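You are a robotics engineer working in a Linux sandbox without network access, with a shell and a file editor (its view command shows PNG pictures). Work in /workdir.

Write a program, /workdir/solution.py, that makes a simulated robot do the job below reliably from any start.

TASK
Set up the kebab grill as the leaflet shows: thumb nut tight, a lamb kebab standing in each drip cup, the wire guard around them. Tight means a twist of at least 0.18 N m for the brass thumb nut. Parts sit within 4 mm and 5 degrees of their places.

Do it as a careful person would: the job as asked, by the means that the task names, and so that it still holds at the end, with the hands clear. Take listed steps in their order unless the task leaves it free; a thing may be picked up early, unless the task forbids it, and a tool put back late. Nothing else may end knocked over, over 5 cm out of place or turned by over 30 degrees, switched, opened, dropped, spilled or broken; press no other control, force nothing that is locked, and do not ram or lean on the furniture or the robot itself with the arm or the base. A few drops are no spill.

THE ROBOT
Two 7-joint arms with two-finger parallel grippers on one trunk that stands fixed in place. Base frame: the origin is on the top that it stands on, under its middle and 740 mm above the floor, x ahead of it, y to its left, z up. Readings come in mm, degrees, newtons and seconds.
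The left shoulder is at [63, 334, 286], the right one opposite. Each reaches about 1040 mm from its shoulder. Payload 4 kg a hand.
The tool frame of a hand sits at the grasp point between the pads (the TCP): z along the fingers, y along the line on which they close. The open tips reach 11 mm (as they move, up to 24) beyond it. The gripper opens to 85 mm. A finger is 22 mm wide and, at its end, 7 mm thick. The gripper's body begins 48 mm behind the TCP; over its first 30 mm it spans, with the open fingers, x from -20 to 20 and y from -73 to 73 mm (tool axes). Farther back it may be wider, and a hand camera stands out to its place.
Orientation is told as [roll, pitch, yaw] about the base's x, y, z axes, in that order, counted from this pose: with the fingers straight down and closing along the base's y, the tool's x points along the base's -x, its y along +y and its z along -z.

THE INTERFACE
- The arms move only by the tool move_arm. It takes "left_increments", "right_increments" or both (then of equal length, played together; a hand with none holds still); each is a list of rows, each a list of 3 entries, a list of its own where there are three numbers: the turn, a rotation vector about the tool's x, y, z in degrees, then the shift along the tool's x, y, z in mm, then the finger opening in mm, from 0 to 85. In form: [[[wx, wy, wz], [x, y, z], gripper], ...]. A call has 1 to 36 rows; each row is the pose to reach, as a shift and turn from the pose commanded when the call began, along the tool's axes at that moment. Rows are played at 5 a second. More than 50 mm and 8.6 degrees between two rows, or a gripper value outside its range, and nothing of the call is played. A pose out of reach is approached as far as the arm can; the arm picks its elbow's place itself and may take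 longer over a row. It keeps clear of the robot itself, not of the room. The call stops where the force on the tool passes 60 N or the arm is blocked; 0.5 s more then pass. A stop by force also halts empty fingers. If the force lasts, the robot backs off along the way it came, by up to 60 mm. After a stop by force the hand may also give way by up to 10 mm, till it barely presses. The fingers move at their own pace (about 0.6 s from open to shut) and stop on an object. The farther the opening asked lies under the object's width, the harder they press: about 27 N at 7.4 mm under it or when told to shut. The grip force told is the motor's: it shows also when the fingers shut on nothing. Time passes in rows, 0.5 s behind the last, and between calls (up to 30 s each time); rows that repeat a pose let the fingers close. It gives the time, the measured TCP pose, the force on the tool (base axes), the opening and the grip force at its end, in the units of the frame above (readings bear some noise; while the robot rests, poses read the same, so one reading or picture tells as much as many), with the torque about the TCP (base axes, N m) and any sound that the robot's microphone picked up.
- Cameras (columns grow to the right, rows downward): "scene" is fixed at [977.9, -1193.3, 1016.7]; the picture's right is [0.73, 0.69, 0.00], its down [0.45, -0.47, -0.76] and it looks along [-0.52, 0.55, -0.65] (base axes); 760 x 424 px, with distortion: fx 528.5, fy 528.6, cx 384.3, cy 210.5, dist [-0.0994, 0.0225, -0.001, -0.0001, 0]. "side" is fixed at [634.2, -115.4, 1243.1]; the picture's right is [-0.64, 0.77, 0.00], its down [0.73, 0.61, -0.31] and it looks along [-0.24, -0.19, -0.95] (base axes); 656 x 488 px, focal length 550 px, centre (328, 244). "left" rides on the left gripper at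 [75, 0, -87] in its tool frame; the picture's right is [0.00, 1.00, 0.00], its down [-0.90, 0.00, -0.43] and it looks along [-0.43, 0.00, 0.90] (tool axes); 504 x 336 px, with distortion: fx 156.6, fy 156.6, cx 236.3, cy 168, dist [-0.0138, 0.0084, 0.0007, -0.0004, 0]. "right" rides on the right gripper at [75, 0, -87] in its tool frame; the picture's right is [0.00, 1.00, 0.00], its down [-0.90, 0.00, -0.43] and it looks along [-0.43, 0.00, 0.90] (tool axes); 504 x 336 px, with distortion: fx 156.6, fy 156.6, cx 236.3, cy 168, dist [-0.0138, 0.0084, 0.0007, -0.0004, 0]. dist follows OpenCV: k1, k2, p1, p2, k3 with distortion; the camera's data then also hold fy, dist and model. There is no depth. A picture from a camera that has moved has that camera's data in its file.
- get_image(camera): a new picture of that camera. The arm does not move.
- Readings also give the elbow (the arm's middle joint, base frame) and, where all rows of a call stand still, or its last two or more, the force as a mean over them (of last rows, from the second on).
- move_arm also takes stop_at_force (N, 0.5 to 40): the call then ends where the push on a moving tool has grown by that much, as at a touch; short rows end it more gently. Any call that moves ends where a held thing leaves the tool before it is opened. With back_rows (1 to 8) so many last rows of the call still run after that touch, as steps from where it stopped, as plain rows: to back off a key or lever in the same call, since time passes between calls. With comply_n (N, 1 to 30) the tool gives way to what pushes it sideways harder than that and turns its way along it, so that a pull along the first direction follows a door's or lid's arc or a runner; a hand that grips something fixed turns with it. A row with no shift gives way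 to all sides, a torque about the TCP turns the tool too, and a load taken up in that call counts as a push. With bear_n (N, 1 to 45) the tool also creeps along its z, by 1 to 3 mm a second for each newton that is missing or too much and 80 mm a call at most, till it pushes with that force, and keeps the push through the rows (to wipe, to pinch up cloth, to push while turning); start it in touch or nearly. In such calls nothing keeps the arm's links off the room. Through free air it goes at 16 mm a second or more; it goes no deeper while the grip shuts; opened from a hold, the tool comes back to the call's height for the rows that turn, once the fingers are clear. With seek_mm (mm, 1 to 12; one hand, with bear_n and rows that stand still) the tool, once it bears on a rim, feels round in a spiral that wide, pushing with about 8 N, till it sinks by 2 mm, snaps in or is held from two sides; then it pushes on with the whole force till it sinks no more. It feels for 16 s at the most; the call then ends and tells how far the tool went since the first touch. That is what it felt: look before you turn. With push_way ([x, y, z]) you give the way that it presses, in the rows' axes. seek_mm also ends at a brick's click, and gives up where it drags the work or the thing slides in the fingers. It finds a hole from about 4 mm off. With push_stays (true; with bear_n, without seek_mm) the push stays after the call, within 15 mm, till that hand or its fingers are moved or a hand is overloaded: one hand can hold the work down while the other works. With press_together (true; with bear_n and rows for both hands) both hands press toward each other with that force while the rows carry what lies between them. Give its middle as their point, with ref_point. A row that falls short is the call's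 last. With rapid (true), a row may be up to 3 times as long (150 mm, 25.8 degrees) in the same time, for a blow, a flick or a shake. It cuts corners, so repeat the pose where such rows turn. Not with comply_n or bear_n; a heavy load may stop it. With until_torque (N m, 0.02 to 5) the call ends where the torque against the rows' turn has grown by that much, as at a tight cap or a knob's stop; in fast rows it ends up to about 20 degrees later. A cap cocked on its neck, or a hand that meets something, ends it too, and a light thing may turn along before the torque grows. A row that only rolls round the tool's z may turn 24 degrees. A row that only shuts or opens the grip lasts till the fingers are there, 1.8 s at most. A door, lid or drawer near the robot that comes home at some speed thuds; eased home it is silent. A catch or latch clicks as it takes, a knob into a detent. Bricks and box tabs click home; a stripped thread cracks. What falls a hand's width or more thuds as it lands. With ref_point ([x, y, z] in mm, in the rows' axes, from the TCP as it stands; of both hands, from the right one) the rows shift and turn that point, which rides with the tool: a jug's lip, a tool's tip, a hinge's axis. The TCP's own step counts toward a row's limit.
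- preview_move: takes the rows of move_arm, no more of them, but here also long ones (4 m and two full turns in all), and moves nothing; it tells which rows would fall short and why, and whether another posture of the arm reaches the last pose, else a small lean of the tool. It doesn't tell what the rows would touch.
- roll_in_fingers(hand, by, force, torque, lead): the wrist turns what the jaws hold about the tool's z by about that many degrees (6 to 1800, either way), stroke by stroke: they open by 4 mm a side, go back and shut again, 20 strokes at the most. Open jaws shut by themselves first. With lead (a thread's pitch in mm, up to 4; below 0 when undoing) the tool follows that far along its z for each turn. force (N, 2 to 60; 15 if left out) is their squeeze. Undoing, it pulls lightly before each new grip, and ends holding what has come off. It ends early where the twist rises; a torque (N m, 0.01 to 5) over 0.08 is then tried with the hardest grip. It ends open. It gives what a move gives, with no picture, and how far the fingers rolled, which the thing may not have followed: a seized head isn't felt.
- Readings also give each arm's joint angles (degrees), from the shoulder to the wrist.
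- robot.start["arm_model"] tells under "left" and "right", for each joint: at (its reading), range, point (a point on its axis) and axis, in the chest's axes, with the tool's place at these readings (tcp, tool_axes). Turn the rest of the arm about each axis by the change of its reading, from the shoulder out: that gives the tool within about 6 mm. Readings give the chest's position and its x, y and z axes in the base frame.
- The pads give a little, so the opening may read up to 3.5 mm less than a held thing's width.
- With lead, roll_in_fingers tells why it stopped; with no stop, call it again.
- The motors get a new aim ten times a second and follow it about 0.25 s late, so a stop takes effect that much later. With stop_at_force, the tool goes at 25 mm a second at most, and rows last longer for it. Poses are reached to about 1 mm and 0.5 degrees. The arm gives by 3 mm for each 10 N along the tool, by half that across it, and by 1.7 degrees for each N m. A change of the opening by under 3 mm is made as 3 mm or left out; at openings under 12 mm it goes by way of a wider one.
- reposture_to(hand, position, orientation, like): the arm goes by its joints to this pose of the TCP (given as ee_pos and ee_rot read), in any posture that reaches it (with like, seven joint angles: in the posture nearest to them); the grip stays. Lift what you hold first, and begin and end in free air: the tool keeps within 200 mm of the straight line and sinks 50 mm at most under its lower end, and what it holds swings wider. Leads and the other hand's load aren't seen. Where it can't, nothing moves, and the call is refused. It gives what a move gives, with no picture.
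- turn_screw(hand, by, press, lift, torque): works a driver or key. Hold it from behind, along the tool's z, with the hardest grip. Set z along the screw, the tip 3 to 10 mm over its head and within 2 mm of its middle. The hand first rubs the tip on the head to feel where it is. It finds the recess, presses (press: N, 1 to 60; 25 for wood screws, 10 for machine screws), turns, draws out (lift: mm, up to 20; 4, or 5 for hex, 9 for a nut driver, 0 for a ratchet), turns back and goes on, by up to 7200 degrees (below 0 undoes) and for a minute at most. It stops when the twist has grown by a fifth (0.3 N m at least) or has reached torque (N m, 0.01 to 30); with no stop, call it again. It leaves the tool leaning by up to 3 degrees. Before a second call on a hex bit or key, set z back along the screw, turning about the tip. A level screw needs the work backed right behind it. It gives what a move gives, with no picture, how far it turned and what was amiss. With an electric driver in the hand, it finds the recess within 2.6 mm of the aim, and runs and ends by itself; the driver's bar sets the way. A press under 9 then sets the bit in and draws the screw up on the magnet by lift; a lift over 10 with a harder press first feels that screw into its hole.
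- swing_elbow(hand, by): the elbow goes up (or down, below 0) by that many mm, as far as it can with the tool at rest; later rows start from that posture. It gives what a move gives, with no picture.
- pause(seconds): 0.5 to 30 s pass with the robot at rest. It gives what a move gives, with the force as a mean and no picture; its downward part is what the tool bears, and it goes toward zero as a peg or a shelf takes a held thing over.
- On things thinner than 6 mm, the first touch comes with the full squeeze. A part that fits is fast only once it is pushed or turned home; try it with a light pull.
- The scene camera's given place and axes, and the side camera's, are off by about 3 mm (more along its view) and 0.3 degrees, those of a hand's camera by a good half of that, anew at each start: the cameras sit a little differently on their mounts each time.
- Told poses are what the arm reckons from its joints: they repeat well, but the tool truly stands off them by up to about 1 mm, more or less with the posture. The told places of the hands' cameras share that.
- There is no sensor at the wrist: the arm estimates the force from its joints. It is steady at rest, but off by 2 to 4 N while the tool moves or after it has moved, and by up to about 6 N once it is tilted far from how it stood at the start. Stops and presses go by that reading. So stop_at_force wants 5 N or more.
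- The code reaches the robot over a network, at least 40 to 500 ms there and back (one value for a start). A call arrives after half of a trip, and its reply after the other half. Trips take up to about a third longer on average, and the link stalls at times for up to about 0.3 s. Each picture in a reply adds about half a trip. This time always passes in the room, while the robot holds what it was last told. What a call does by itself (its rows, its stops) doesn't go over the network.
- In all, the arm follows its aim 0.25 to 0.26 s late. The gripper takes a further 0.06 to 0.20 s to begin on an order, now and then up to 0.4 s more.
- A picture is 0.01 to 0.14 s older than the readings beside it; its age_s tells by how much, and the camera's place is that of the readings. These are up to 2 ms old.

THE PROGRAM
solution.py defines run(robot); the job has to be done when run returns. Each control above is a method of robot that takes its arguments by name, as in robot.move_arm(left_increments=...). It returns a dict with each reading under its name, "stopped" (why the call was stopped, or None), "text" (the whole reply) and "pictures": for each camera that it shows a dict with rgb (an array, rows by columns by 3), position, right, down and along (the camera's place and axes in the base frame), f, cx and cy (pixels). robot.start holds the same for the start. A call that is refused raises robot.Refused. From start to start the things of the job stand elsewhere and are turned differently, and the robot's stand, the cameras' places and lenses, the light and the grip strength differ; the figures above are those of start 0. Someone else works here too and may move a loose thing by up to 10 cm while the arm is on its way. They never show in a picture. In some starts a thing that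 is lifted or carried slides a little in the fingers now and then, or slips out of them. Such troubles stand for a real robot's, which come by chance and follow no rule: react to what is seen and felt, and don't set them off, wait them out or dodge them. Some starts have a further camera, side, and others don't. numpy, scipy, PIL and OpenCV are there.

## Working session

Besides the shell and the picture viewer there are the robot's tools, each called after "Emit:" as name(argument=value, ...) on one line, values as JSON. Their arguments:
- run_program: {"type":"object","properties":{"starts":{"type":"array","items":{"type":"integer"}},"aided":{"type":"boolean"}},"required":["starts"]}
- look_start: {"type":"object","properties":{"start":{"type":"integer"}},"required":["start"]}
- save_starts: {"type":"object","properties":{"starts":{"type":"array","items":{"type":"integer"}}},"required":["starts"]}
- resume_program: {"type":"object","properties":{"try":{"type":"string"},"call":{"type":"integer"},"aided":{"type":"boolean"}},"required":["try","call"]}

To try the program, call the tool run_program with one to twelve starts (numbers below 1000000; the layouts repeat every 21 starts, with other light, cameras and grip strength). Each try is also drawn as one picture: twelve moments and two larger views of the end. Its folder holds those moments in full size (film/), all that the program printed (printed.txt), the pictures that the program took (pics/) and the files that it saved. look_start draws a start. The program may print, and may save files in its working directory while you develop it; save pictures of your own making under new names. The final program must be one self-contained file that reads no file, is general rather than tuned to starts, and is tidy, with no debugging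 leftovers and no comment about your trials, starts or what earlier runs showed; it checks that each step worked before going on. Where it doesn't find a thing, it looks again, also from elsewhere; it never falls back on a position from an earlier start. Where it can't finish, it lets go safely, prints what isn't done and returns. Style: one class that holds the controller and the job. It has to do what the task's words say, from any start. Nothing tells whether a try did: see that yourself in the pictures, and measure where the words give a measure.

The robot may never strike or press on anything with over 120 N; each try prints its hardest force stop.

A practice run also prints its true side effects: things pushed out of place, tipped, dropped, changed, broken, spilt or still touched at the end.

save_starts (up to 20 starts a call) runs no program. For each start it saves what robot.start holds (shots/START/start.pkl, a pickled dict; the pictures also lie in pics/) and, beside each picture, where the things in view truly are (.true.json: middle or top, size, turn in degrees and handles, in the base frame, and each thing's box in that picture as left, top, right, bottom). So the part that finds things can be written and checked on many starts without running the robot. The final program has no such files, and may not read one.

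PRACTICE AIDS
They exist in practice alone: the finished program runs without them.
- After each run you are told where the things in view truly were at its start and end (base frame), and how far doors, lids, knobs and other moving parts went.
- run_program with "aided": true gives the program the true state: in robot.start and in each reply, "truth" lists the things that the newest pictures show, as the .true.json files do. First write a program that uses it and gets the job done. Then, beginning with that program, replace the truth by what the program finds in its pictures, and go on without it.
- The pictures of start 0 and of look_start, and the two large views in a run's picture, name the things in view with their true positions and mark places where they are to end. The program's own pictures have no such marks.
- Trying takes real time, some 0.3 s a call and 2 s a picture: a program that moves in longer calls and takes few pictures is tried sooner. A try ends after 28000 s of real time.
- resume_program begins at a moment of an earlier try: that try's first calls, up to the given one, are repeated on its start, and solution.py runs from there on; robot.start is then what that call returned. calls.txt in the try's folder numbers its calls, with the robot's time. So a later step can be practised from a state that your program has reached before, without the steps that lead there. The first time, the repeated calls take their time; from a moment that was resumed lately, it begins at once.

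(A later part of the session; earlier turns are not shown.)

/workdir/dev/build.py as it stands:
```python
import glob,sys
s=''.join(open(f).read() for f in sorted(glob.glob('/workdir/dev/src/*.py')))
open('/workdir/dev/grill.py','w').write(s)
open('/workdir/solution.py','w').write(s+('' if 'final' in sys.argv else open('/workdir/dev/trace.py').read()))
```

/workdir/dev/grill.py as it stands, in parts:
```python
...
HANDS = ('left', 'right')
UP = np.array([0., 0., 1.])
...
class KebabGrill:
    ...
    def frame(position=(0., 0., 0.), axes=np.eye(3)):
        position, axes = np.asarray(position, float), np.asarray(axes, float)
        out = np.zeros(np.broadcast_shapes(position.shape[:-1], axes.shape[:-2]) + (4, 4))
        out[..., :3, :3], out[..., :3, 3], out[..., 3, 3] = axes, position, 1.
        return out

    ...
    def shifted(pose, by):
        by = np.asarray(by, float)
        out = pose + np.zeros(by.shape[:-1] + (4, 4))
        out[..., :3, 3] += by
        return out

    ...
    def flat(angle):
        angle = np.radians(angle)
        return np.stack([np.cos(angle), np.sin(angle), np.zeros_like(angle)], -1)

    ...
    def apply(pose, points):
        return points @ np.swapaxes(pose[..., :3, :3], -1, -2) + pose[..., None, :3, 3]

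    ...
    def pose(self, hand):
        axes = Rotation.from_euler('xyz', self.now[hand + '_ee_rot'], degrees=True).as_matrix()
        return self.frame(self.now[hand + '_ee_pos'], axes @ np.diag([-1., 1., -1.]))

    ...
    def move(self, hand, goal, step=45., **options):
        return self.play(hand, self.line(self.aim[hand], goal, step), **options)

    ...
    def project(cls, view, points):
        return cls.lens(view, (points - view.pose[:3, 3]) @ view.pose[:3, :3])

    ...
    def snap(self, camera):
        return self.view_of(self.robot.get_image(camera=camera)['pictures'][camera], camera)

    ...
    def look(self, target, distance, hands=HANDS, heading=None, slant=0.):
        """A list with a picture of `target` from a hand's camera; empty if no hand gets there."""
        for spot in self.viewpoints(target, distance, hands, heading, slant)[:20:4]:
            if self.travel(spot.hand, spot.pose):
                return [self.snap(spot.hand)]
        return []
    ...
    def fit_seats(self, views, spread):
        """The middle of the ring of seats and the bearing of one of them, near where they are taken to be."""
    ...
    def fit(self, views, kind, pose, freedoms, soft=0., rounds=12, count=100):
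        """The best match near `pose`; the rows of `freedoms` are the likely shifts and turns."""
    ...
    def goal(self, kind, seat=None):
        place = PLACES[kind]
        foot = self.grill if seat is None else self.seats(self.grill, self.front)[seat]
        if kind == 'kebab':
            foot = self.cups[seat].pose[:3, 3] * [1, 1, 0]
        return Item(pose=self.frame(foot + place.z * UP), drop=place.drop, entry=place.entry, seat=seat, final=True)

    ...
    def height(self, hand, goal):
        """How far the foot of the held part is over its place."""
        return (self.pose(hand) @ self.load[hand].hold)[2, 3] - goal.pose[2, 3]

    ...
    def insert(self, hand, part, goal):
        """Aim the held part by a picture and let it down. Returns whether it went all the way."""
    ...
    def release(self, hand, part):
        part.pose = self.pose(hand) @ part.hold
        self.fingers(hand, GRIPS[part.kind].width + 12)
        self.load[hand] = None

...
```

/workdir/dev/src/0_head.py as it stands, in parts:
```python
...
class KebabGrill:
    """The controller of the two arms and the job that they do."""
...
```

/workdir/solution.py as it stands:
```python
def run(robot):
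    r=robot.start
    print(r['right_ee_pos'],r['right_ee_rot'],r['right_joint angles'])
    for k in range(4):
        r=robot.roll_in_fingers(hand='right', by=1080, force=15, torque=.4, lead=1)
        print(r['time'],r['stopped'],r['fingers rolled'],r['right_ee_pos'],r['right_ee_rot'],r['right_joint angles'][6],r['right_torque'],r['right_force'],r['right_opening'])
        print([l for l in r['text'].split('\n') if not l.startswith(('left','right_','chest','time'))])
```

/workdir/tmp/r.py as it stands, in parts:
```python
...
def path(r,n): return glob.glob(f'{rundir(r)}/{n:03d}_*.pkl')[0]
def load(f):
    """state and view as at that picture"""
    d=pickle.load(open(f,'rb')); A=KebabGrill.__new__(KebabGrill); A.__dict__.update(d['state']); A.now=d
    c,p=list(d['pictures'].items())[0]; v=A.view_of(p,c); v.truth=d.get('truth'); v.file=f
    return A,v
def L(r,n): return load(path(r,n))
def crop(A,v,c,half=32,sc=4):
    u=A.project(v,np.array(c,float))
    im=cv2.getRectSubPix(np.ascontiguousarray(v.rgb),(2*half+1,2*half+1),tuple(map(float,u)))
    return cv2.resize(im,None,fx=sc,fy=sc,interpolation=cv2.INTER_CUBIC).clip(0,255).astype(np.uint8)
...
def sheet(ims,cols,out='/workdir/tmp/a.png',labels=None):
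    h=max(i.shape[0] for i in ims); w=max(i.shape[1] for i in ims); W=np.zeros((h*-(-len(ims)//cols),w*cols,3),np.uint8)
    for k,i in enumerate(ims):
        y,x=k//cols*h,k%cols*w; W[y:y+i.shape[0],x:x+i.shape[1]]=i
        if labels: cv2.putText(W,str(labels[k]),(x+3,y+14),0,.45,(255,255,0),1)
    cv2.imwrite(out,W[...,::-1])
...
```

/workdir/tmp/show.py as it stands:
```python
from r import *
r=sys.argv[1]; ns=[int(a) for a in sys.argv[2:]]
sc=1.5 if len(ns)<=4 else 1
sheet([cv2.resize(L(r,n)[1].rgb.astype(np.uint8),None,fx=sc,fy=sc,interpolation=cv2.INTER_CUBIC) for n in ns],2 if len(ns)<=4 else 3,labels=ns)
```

```bash
cd /workdir/tmp && cat > t38.py <<'E'
from r import *
for n in (110,111,112,113,156,157):
    A,v=L('024_start4',n); print(n,v.camera,A.area,[ (A.now[h+'_ee_pos'],A.now[h+'_elbow'],A.now[h+'_joint angles']) for h in HANDS])
E
python t38.py; grep -E "^(6[0-9][0-9]|7[0-3][0-9]) 12(6|7)" ../runs/024_start4/calls.txt
```

```text
110 right (np.float64(190.0), np.float64(-860.0), np.float64(260.0)) [([441.0, 206.8, 409.7], [140.0, 291.1, 697.0], [29.5, 11.9, 15.5, 74.4, -3.0, 94.3, 3.1]), ([454.6, -319.8, 294.5], [107.0, -317.0, 704.0], [22.5, 6.2, 27.6, 103.9, -8.6, 61.4, 37.4])]
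111 right (np.float64(190.0), np.float64(-860.0), np.float64(260.0)) [([441.1, 207.0, 409.7], [140.0, 291.1, 697.0], [29.5, 11.9, 15.5, 74.5, -3.0, 94.2, 3.1]), ([509.7, -256.8, 202.0], [249.0, -229.2, 648.0], [29.9, 30.1, 31.7, 90.3, -15.5, 68.2, 4.1])]
112 right (np.float64(190.0), np.float64(-860.0), np.float64(260.0)) [([441.1, 206.8, 409.8], [140.0, 291.1, 697.0], [29.5, 11.9, 15.5, 74.4, -3.0, 94.2, 3.0]), ([501.6, -395.3, 199.0], [238.2, -364.1, 666.0], [-9.1, 25.3, 8.3, 95.8, -14.4, 61.4, 113.0])]
113 right (np.float64(190.0), np.float64(-860.0), np.float64(260.0)) [([441.1, 206.8, 409.7], [140.0, 291.1, 697.0], [29.5, 11.9, 15.5, 74.4, -3.0, 94.2, 3.1]), ([260.6, -776.6, 250.5], [174.9, -443.1, 675.0], [-42.4, 22.0, 31.9, 93.5, -12.9, 58.1, 2.6])]
156 left (np.float64(190.0), np.float64(-934.7377068574477), np.float64(260.0)) [([259.6, 193.8, 251.6], [60.0, 344.9, 706.0], [67.7, -2.2, 22.1, 120.6, 10.2, 67.1, -125.2]), ([196.3, -706.7, 408.9], [118.8, -402.1, 696.0], [-46.6, 12.3, 31.3, 75.3, -6.1, 94.0, 7.2])]
157 left (np.float64(190.0), np.float64(-934.7377068574477), np.float64(260.0)) [([220.9, 198.1, 269.3], [40.8, 403.0, 699.9], [70.7, -10.7, 30.5, 122.4, 1.8, 70.5, -41.5]), ([196.2, -706.7, 409.0], [119.0, -402.0, 696.1], [-46.6, 12.3, 31.3, 75.3, -6.1, 94.0, 7.2])]
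699 1263.4 s move_arm
700 1267.0 s move_arm
701 1267.1 s get_image
702 1269.0 s move_arm
703 1269.1 s get_image
704 1275.7 s move_arm
705 1277.9 s move_arm
```

View /workdir/runs/024_start4/film.png

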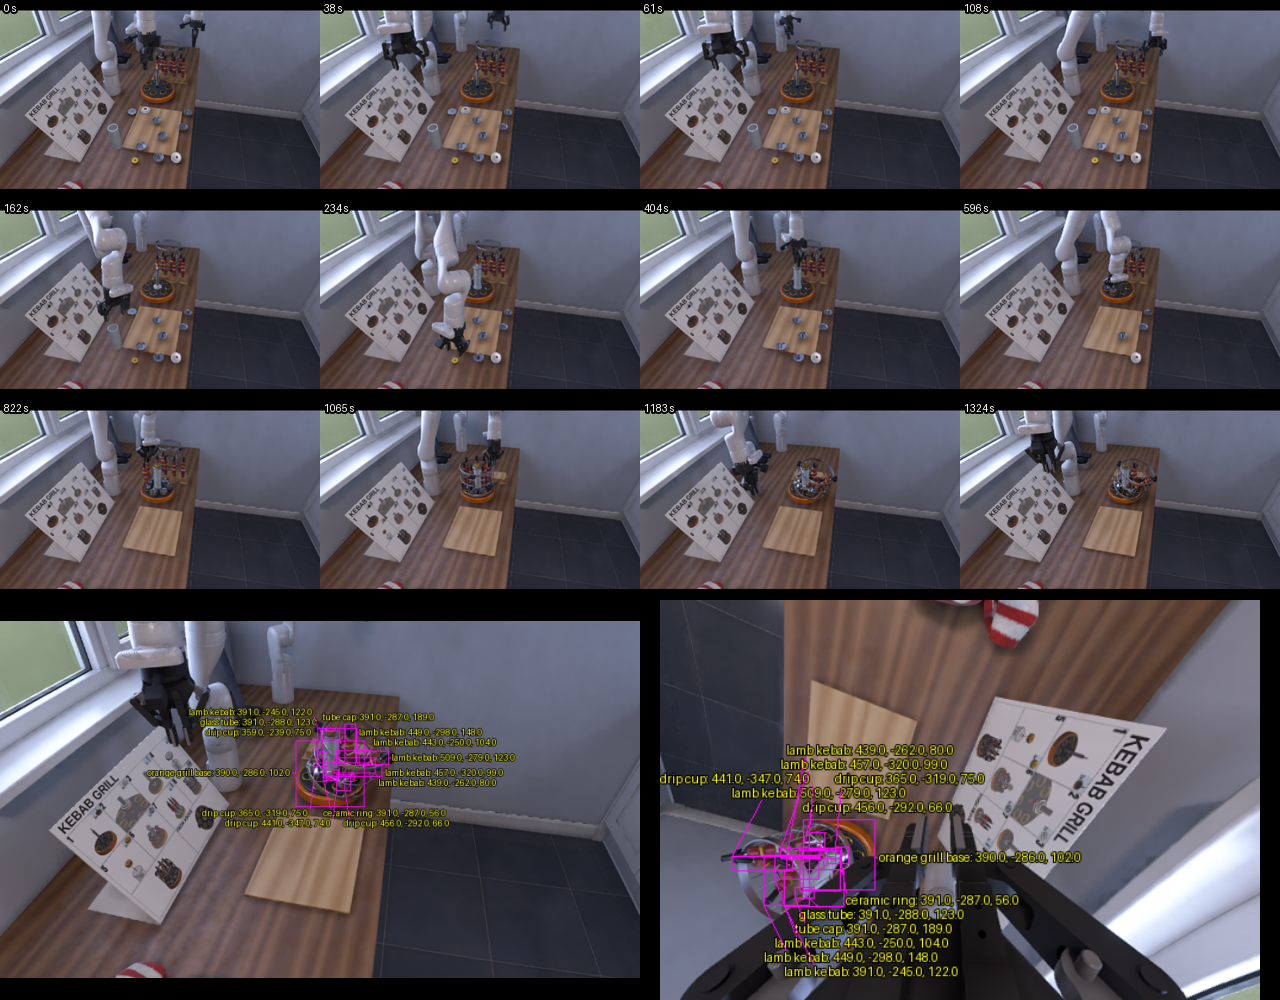

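```bash
cd /workdir && grep -E " 108[0-9]\.| 110[0-9]\." runs/024_start12/calls.txt; cat > tmp/mk.py <<'E'
"""python tmp/mk.py RUN PICTURE body.py : a solution.py that restores the state of that picture and runs body(A)"""
import sys,glob,pickle,base64,subprocess
sys.path.insert(0,'/workdir/tmp')
subprocess.run(['python','/workdir/dev/build.py'])
f=glob.glob(f'/workdir/runs/{sys.argv[1]}/{int(sys.argv[2]):03d}_*.pkl')[0]
st=pickle.load(open(f,'rb'))['state']
s=open('/workdir/solution.py').read()+'\n'+open(sys.argv[3]).read()+f'''
def run(robot):
    import pickle,base64
    A=KebabGrill(robot); aim=A.aim
    A.__dict__.update(pickle.loads(base64.b64decode({base64.b64encode(pickle.dumps(st))!r})))
    A.aim=aim
    body(A)
'''
open('/workdir/solution.py','w').write(s)
E
cat > tmp/b.py <<'E'
def body(A):
    h='left'; p=A.load[h]; g=A.goal('guard')
    print(A.height(h,g), (A.pose(h)@p.hold))
    A.move(h,A.shifted(A.aim[h],-8*UP),1.4,stop_at_force=12)
    print(A.height(h,g), A.now['left_force'],A.now['left_torque'])
    A.release(h,p); p.placed=True
    A.move(h,A.shifted(A.aim[h],90*UP),20.)
    A.look(A.grill+188*UP,260.)
    A.look(A.grill+[100,0,50],260.,slant=50.,heading=0.)
    A.look(A.grill+[0,100,50],260.,slant=50.,heading=90.)
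    A.look(A.grill+[0,-100,50],260.,slant=50.,heading=90.)
    A.snap('scene')
E
python tmp/mk.py 024_start12 106 tmp/b.py
```

```text
560 1080.0 s move_arm
561 1081.0 s move_arm
562 1081.8 s move_arm
563 1082.6 s move_arm
564 1083.4 s move_arm
565 1086.3 s move_arm
566 1103.6 s move_arm
567 1105.1 s move_arm
568 1106.1 s move_arm
569 1106.2 s get_image
570 1107.3 s move_arm
571 1108.2 s move_arm
572 1108.9 s move_arm
573 1109.7 s move_arm
```

Emit:
resume_program(try="024_start12", call=565, aided=true)

```text
start 12: the program ran to its end; ended at 1110 s after 15 calls; force stops 0; side effects: kebab2 broken; kebab3 broken; kebab6 broken; picture: runs/028_start12/film.png
truly, at the start (base frame, mm): orange grill base middle [245.0, 600.0, 102.0], turned 90.0 degrees; ceramic ring middle [215.0, 421.0, 19.0], turned 90.0 degrees; glass tube middle [242.0, 56.0, 22.0], turned 180.0 degrees; tube cap middle [176.0, 334.0, 17.0], turned -160.0 degrees; drip cup middle [351.0, 197.0, 27.0], turned 145.0 degrees; lamb kebab middle [383.0, 771.0, 100.0], turned 90.0 degrees; drip cup middle [375.0, 273.0, 27.0], turned 90.0 degrees; lamb kebab middle [323.0, 768.0, 100.0], turned 140.0 degrees; drip cup middle [375.0, 347.0, 27.0], turned 90.0 degrees; lamb kebab middle [263.0, 771.0, 100.0], turned -170.0 degrees; drip cup middle [437.0, 369.0, 18.0], turned -15.0 degrees; lamb kebab middle [207.0, 767.0, 100.0], turned -120.0 degrees; drip cup middle [328.0, 127.0, 17.0], turned -170.0 degrees; lamb kebab middle [357.0, 819.0, 100.0], turned -70.0 degrees; drip cup middle [295.0, 273.0, 27.0], turned 90.0 degrees; lamb kebab middle [297.0, 823.0, 100.0], turned -20.0 degrees
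truly, at the end (base frame, mm): orange grill base middle [245.0, 600.0, 102.0], turned 90.0 degrees; ceramic ring middle [245.0, 600.0, 56.0], turned 51.0 degrees; glass tube middle [245.0, 600.0, 123.0], turned 24.0 degrees; tube cap middle [244.0, 600.0, 189.0], turned 111.0 degrees; drip cup middle [185.0, 570.0, 65.0], turned 7.0 degrees; lamb kebab middle [226.0, 666.0, 148.0], turned -31.0 degrees; drip cup middle [289.0, 653.0, 65.0], turned 159.0 degrees; lamb kebab middle [312.0, 597.0, 148.0], turned 120.0 degrees; drip cup middle [231.0, 667.0, 65.0], turned -171.0 degrees; lamb kebab middle [293.0, 656.0, 148.0], turned 159.0 degrees; drip cup middle [314.0, 600.0, 65.0], turned 14.0 degrees; lamb kebab middle [237.0, 537.0, 148.0], turned -66.0 degrees; drip cup middle [231.0, 534.0, 65.0], turned -129.0 degrees; lamb kebab middle [185.0, 574.0, 148.0], turned 92.0 degrees; drip cup middle [185.0, 629.0, 65.0], turned -130.0 degrees; lamb kebab middle [182.0, 635.0, 148.0], turned 99.0 degrees
10.258906980337088 [[  0.   -1.    0.  242.8]
 [  1.    0.   -0.  600. ]
 [  0.    0.    1.   50.3]
 [  0.    0.    0.    1. ]]
10.258906980337088 [0.3, 0.2, -4.0] [0.0, -0.18, 0.15]
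```

```bash
cd /workdir/tmp && cat ../runs/028_start12/calls.txt | tail -22; cat ../runs/028_start12/log.txt; python show.py 028_start12 1 2 3 4
```

```text
559 1068.8 s move_arm
560 1077.4 s move_arm
561 1078.4 s move_arm
562 1079.2 s move_arm
563 1080.0 s move_arm
564 1080.8 s move_arm
565 1083.5 s move_arm
566 1085.5 s move_arm
567 1086.9 s move_arm
568 1088.6 s move_arm
569 1091.1 s move_arm
570 1091.2 s get_image
571 1094.7 s move_arm
572 1094.8 s get_image
573 1097.8 s move_arm
574 1100.4 s move_arm
575 1100.5 s get_image
576 1103.6 s move_arm
577 1106.5 s move_arm
578 1109.3 s move_arm
579 1109.4 s get_image
580 1109.5 s get_image
```

View /workdir/tmp/a.png

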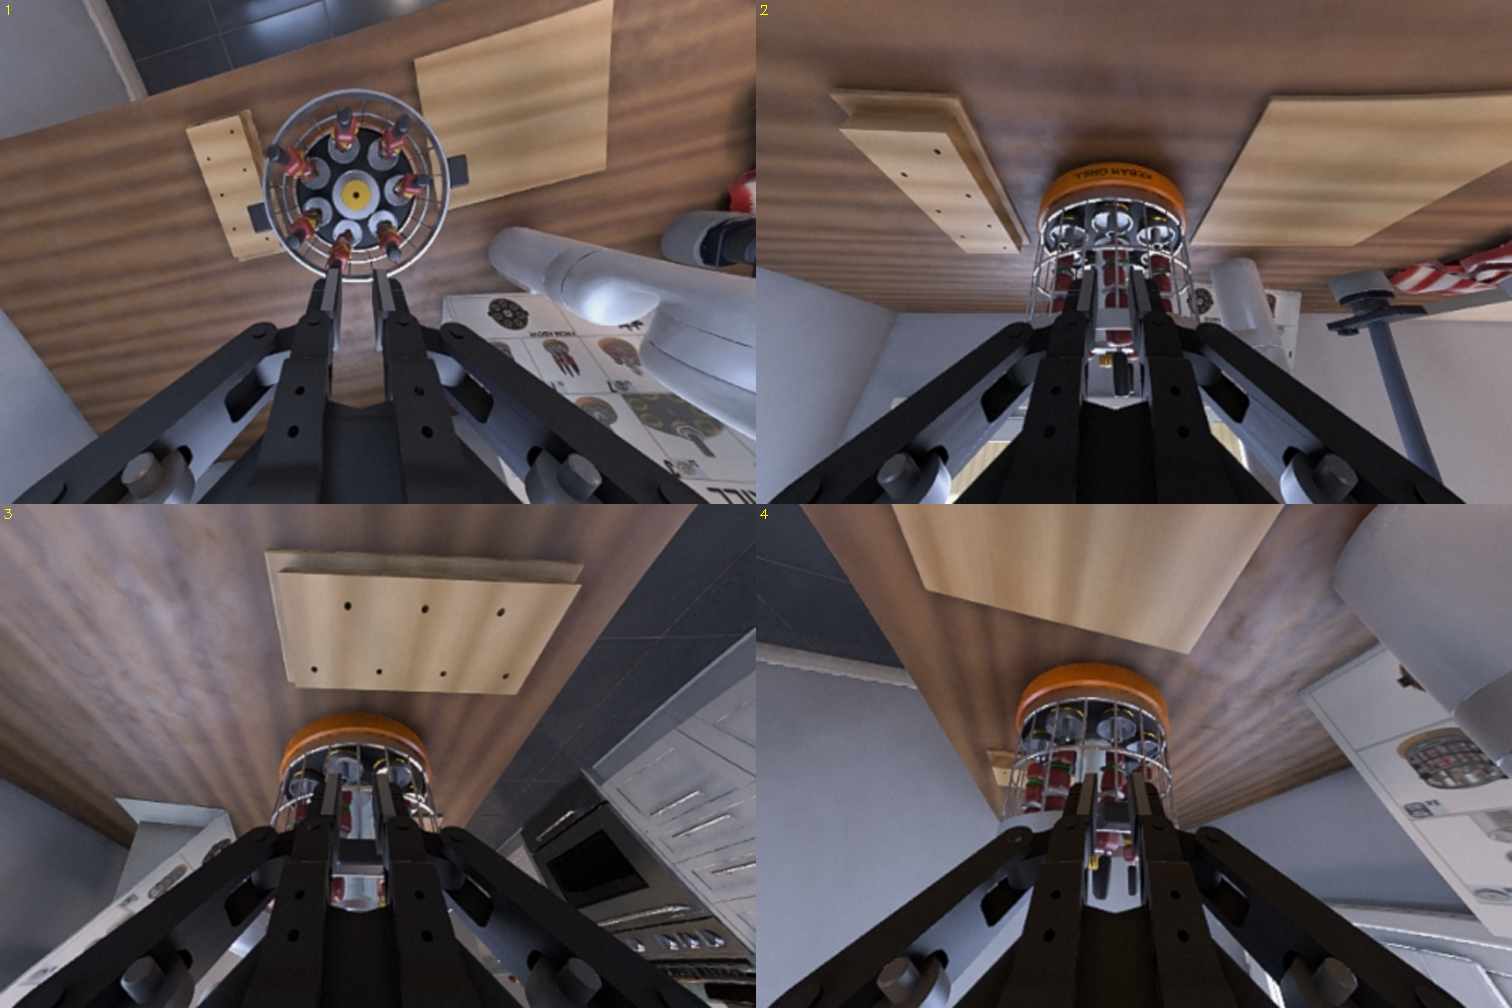

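```bash
cd /workdir/tmp && cat > t39.py <<'E'
from r import *
vs=[L('028_start12',n) for n in (1,2,3,4)]
A=vs[0][0]; vs=[v for _,v in vs]
print(A.grill,A.fit_seats(vs[:1],[2,2,1]))
for sel in (vs[:1],vs):
    P,s=A.fit(sel,'guard',A.frame(A.grill+42*UP),np.diag([3,3,3,1,1,0])[:5],1.)
    P,s=A.fit(sel,'guard',P,np.diag([1,1,1,.5,.5,0])[:5],0.)
    print(P[:3,3],P[:3,2]*57.3,s)
ims=[]
for v,c in zip(vs,([0,0,150],[70,0,50],[0,70,50],[0,-70,50])):
    c=A.grill+c; im=crop(A,v,c,70,5); u=A.project(v,c)
    for r,z in ((97.5,148),(97.5,77),(97.5,16.5),(97.5,0)):
        for p in (A.project(v,A.apply(P,r*A.flat(np.arange(0,360,10.))+z*UP))-u+70.5)*5-.5: cv2.circle(im,tuple(np.round(p).astype(int).tolist()),1,(0,255,0),-1)
    ims.append(im)
sheet(ims,2)
E
python t39.py
```

```text
[246.7 600.8   0. ] (array([246.5, 599.8,   0. ]), np.float64(-0.5142328168945131), np.float64(2.5898935196641135))
[249.3 599.3  43. ] [-0.4  0.3 57.3] 0.4693901636468492
[246.5 600.4  39.6] [-0.3 -0.2 57.3] 0.20456895762276825
```

View /workdir/tmp/a.png

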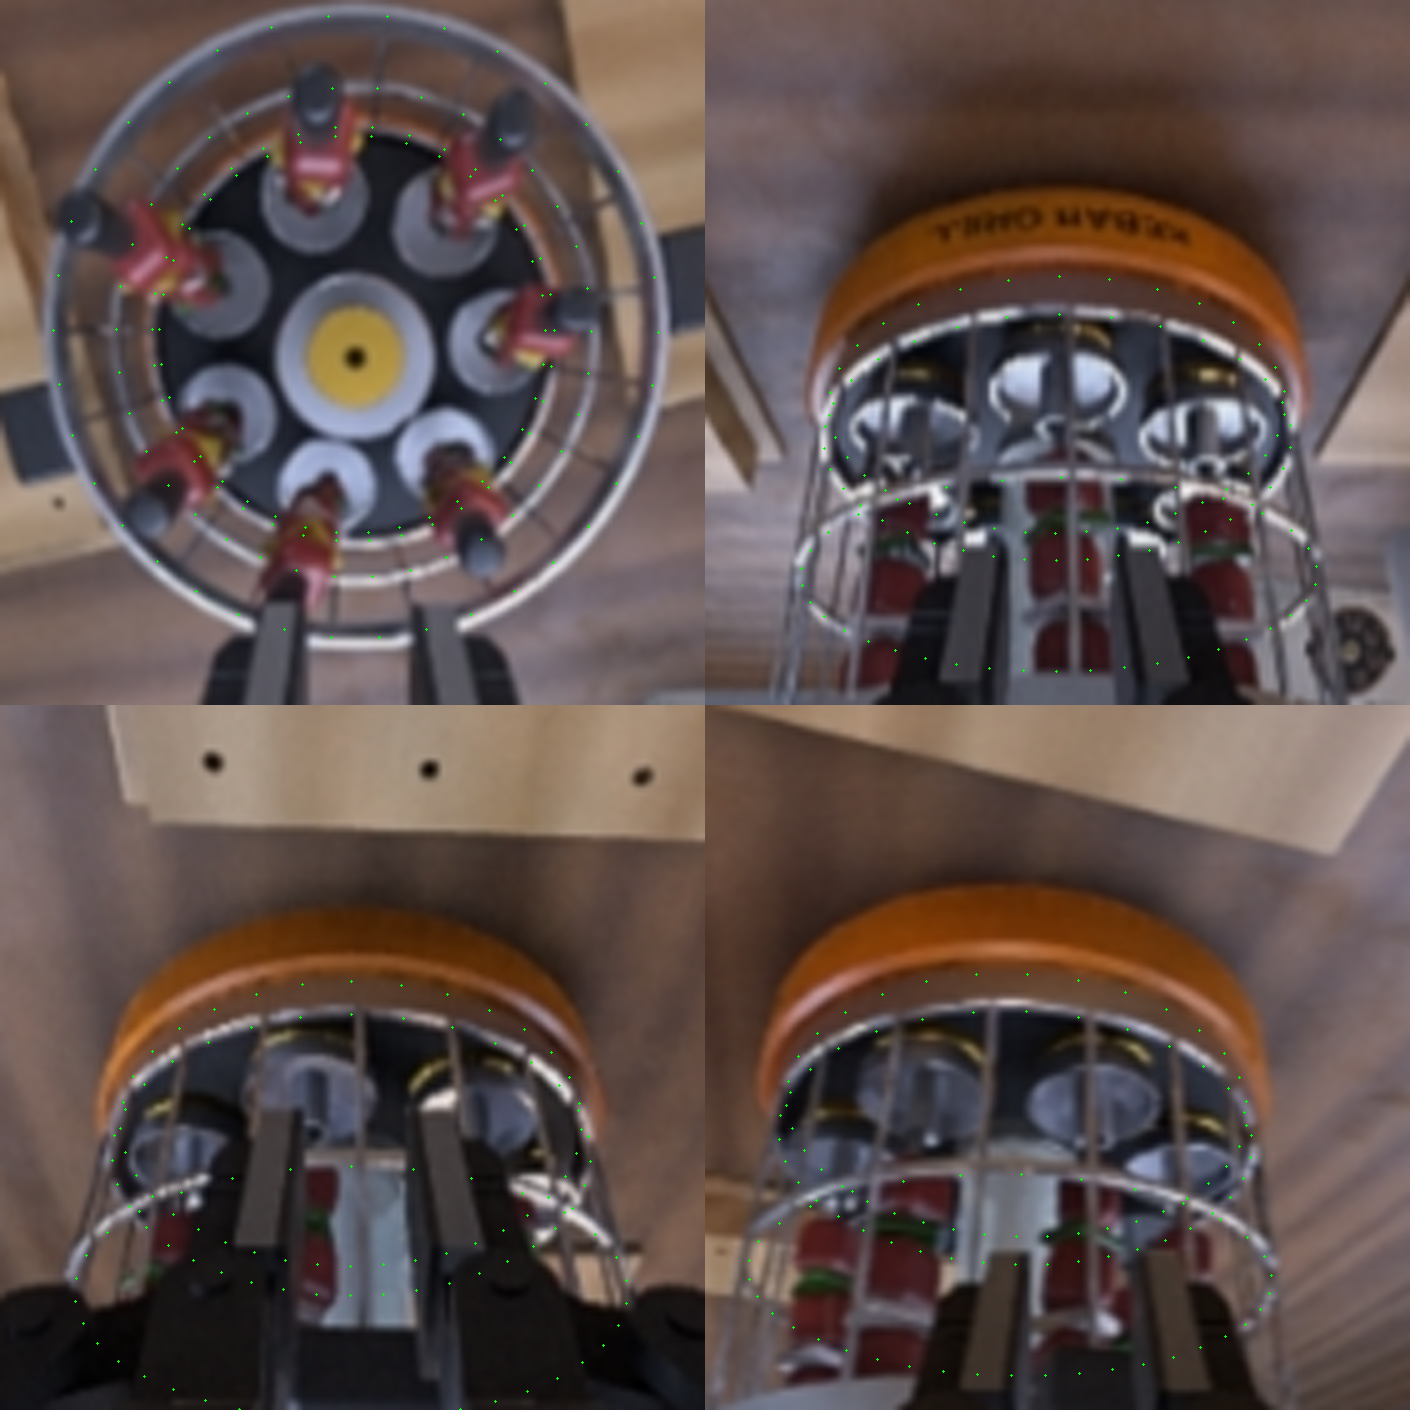

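```bash
cd /workdir/tmp && cat > t40.py <<'E'
from r import *
for r,ns in (('024_start12',(73,83,103,106,112)),('024_start4',(84,104,)),('028_start12',(1,))):
  for n in ns:
    A,v=L(r,n)
    B=[t for t in v.truth if 'base' in t['name']][0]
    seats=A.seats(np.array(B['centre'])*[1,1,0],B.get('turn',B.get('yaw'))-90)
    print(r,n,B['centre'])
    for t in v.truth:
        if 'kebab' in t['name']:
            c=np.array(t['centre']); d=(c-seats)[:,:2]; k=np.linalg.norm(d,axis=1).argmin()
            cups=[np.array(u['centre']) for u in v.truth if 'cup' in u['name'] and np.hypot(*(u['centre']-c)[:2])<15]
            if n==73 or c[2]>140: print('   ',k,d[k],'%.1f'%np.linalg.norm(d[k]),'tilt',t['tilt'],'cup off',cups and (cups[0]-seats[k])[:2],'rel cup',cups and '%.1f'%np.hypot(*(c-cups[0])[:2]))
print([t for t in v.truth if 'kebab' in t['name']][0])
E
python t40.py
```

```text
024_start12 73 [245.0, 600.0, 102.0]
    1 [ 95.6 117.8] 151.7 tilt 2 cup off [] rel cup []
    1 [ 36.6 112.8] 118.6 tilt 2 cup off [] rel cup []
    2 [ 34.1 101.7] 107.3 tilt 2 cup off [] rel cup []
    5 [-2.9 -0.7] 3.0 tilt 3 cup off [ 1.1 -0.7] rel cup 4.0
    1 [ 69.6 164.8] 178.9 tilt 2 cup off [] rel cup []
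    1 [ 10.6 167.8] 168.2 tilt 2 cup off [] rel cup []
024_start12 83 [245.0, 600.0, 102.0]
    5 [-3.9 -0.7] 3.9 tilt 4 cup off [ 1.1 -0.7] rel cup 5.0
    4 [0.3 3.5] 3.5 tilt 3 cup off [ 0.3 -1.5] rel cup 5.0
024_start12 103 [245.0, 600.0, 102.0]
    2 [-2.9 -1.3] 3.1 tilt 3 cup off [1.1 0.7] rel cup 4.5
    0 [ 4. -1.] 4.1 tilt 3 cup off [0. 1.] rel cup 4.5
    1 [2.6 3.8] 4.6 tilt 2 cup off [ 0.6 -0.2] rel cup 4.5
    5 [-5.9  0.3] 5.9 tilt 5 cup off [ 1.1 -0.7] rel cup 7.1
    4 [1.3 3.5] 3.7 tilt 3 cup off [ 0.3 -1.5] rel cup 5.1
    3 [-1.7  4.5] 4.8 tilt 4 cup off [ 1.3 -0.5] rel cup 5.8
024_start12 106 [245.0, 600.0, 102.0]
    2 [-2.9 -1.3] 3.1 tilt 3 cup off [1.1 0.7] rel cup 4.5
    0 [ 4. -1.] 4.1 tilt 3 cup off [0. 1.] rel cup 4.5
    1 [2.6 3.8] 4.6 tilt 2 cup off [ 0.6 -0.2] rel cup 4.5
    5 [-5.9  0.3] 5.9 tilt 5 cup off [ 1.1 -0.7] rel cup 7.1
    4 [1.3 3.5] 3.7 tilt 3 cup off [ 0.3 -1.5] rel cup 5.1
    3 [-1.7  4.5] 4.8 tilt 4 cup off [ 1.3 -0.5] rel cup 5.8
024_start12 112 [245.0, 600.0, 102.0]
    2 [-3.9 -0.3] 3.9 tilt 4 cup off [1.1 0.7] rel cup 5.1
    0 [ 4. -3.] 5.0 tilt 4 cup off [0. 1.] rel cup 5.7
    1 [5.6 6.8] 8.8 tilt 6 cup off [ 0.6 -0.2] rel cup 8.6
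    5 [-6.9  2.3] 7.2 tilt 6 cup off [ 1.1 -0.7] rel cup 8.5
    4 [1.3 3.5] 3.7 tilt 4 cup off [ 0.3 -1.5] rel cup 5.1
    3 [-0.7  5.5] 5.5 tilt 4 cup off [ 1.3 -0.5] rel cup 6.3
024_start4 84 [343.0, -292.0, 102.0]
    5 [-1.5  1.2] 1.9 tilt 3 cup off [1.5 0.2] rel cup 3.2
    4 [-2.9 -2.3] 3.7 tilt 3 cup off [] rel cup []
    3 [-1.8  0.8] 2.0 tilt 1 cup off [ 0.2 -0.2] rel cup 2.2
024_start4 104 [343.0, -292.0, 102.0]
    1 [-4.6  2. ] 5.0 tilt 4 cup off [0.4 1. ] rel cup 5.1
    2 [ 1.7 -4.1] 4.4 tilt 4 cup off [-1.3 -0.1] rel cup 5.0
    0 [ 1.2 -2.7] 3.0 tilt 3 cup off [0.2 1.3] rel cup 4.1
    5 [-3.5  2.2] 4.2 tilt 4 cup off [1.5 0.2] rel cup 5.4
    4 [-1.9 -3.3] 3.8 tilt 3 cup off [] rel cup []
    3 [-2.8 -0.2] 2.8 tilt 2 cup off [ 0.2 -0.2] rel cup 3.0
028_start12 1 [245.0, 600.0, 102.0]
    2 [-3.9 -0.3] 3.9 tilt 4 cup off [1.1 0.7] rel cup 5.1
    0 [-1. -3.] 3.2 tilt 3 cup off [1. 0.] rel cup 3.6
    1 [5.6 2.8] 6.3 tilt 3 cup off [ 1.6 -0.2] rel cup 5.0
    5 [7.1 3.3] 7.9 tilt 5 cup off [1.1 0.3] rel cup 6.7
    4 [1.3 3.5] 3.7 tilt 3 cup off [ 1.3 -0.5] rel cup 4.0
    3 [-1.7  5.5] 5.8 tilt 4 cup off [ 1.3 -0.5] rel cup 6.7
{'name': 'lamb kebab', 'centre': [226.0, 666.0, 148.0], 'size': [27.0, 27.0, 180.0], 'yaw': -31.0, 'tilt': 4, 'foot_top_z': [57.0, 239.0]}
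```

```bash
cd /workdir && cat > solution.py <<'E'
import numpy as np
def run(robot):
    for k in range(9):
        r=robot.get_image(camera='scene')
        T=r['truth']
        print(round(r['time']) if 'time' in r else '', ' | '.join(f"{t['centre'][0]:.0f},{t['centre'][1]:.0f} t{t['tilt']} y{t['yaw']:.0f}" for t in T if 'kebab' in t['name']), 'cups',[t['tilt'] for t in T if 'cup' in t['name']])
        for j in range(4): robot.pause(seconds=30)
    print(' | '.join(f"{t['centre'][0]:.0f},{t['centre'][1]:.0f}" for t in T if 'cup' in t['name']))
E
grep -E " 1000\.| 99[0-9]\." runs/024_start4/calls.txt
```

```text
539 993.3 s move_arm
540 995.3 s move_arm
541 996.6 s move_arm
542 998.0 s move_arm
543 999.7 s move_arm
544 999.8 s get_image
```

Emit:
resume_program(try="024_start4", call=544, aided=true)

```text
start 4: the program ran to its end; ended at 2102 s after 45 calls; force stops 0; side effects: none; picture: runs/029_start4/film.png
truly, at the start (base frame, mm): orange grill base middle [343.0, -292.0, 102.0], turned 94.0 degrees; ceramic ring middle [315.0, -479.0, 19.0], turned 90.0 degrees; glass tube middle [244.0, -732.0, 65.0], turned -50.0 degrees; tube cap middle [242.0, -498.0, 7.0], turned 178.0 degrees; drip cup middle [526.0, -753.0, 22.0], turned -82.0 degrees; lamb kebab middle [483.0, -129.0, 100.0], turned 90.0 degrees; drip cup middle [451.0, -764.0, 17.0], turned -137.0 degrees; lamb kebab middle [423.0, -132.0, 100.0], turned 140.0 degrees; drip cup middle [537.0, -564.0, 18.0], turned 19.0 degrees; lamb kebab middle [363.0, -129.0, 100.0], turned -170.0 degrees; drip cup middle [551.0, -452.0, 17.0], turned -176.0 degrees; lamb kebab middle [307.0, -133.0, 100.0], turned -120.0 degrees; drip cup middle [362.0, -729.0, 27.0],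 turned -120.0 degrees; lamb kebab middle [457.0, -81.0, 100.0], turned -70.0 degrees; drip cup middle [446.0, -649.0, 27.0], turned -11.0 degrees; lamb kebab middle [397.0, -77.0, 100.0], turned -20.0 degrees
truly, at the end (base frame, mm): orange grill base middle [343.0, -292.0, 102.0], turned 94.0 degrees; ceramic ring middle [344.0, -293.0, 56.0], turned 120.0 degrees; glass tube middle [345.0, -293.0, 123.0], turned -80.0 degrees; tube cap middle [344.0, -293.0, 189.0], turned -162.0 degrees; drip cup middle [411.0, -286.0, 65.0], turned 178.0 degrees; lamb kebab middle [377.0, -234.0, 148.0], turned 30.0 degrees; drip cup middle [334.0, -359.0, 65.0], turned 153.0 degrees; lamb kebab middle [325.0, -231.0, 148.0], turned -140.0 degrees; drip cup middle [390.0, -342.0, 65.0], turned -27.0 degrees; lamb kebab middle [412.0, -290.0, 148.0], turned -91.0 degrees; drip cup middle [382.0, -235.0, 65.0], turned 174.0 degrees; lamb kebab middle [329.0, -357.0, 148.0], turned 140.0 degrees; drip cup middle [280.0, -267.0, 65.0], turned 109.0 degrees; lamb kebab middle [282.0, -329.0, 148.0], turned 0.0 degrees; drip cup middle [322.0, -227.0, 65.0], turned -130.0 degrees; lamb kebab middle [277.0, -267.0, 148.0], turned -150.0 degrees
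 377,-234 t4 y30 | 325,-231 t4 y-140 | 412,-290 t3 y-91 | 329,-357 t4 y140 | 282,-329 t3 y0 | 277,-267 t2 y-150 cups [0, 0, 0, 0, 0, 0]
 377,-234 t4 y30 | 325,-231 t4 y-140 | 412,-290 t3 y-91 | 329,-357 t4 y140 | 282,-329 t3 y0 | 277,-267 t2 y-150 cups [0, 0, 0, 0, 0, 0]
 377,-234 t4 y30 | 325,-231 t4 y-140 | 412,-290 t3 y-91 | 329,-357 t4 y140 | 282,-329 t3 y0 | 277,-267 t2 y-150 cups [0, 0, 0, 0, 0, 0]
 377,-234 t4 y30 | 325,-231 t4 y-140 | 412,-290 t3 y-91 | 329,-357 t4 y140 | 282,-329 t3 y0 | 277,-267 t2 y-150 cups [0, 0, 0, 0, 0, 0]
 377,-234 t4 y30 | 325,-231 t4 y-140 | 412,-290 t3 y-91 | 329,-357 t4 y140 | 282,-329 t3 y0 | 277,-267 t2 y-150 cups [0, 0, 0, 0, 0, 0]
 377,-234 t4 y30 | 325,-231 t4 y-140 | 412,-290 t3 y-91 | 329,-357 t4 y140 | 282,-329 t3 y0 | 277,-267 t2 y-150 cups [0, 0, 0, 0, 0, 0]
 377,-234 t4 y30 | 325,-231 t4 y-140 | 412,-290 t3 y-91 | 329,-357 t4 y140 | 282,-329 t3 y0 | 277,-267 t2 y-150 cups [0, 0, 0, 0, 0, 0]
 377,-234 t4 y30 | 325,-231 t4 y-140 | 412,-290 t3 y-91 | 329,-357 t4 y140 | 282,-329 t3 y0 | 277,-267 t2 y-150 cups [0, 0, 0, 0, 0, 0]
 377,-234 t4 y30 | 325,-231 t4 y-140 | 412,-290 t3 y-91 | 329,-357 t4 y140 | 282,-329 t3 y0 | 277,-267 t2 y-150 cups [0, 0, 0, 0, 0, 0]
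411,-286 | 334,-359 | 390,-342 | 382,-235 | 280,-267 | 322,-227
```

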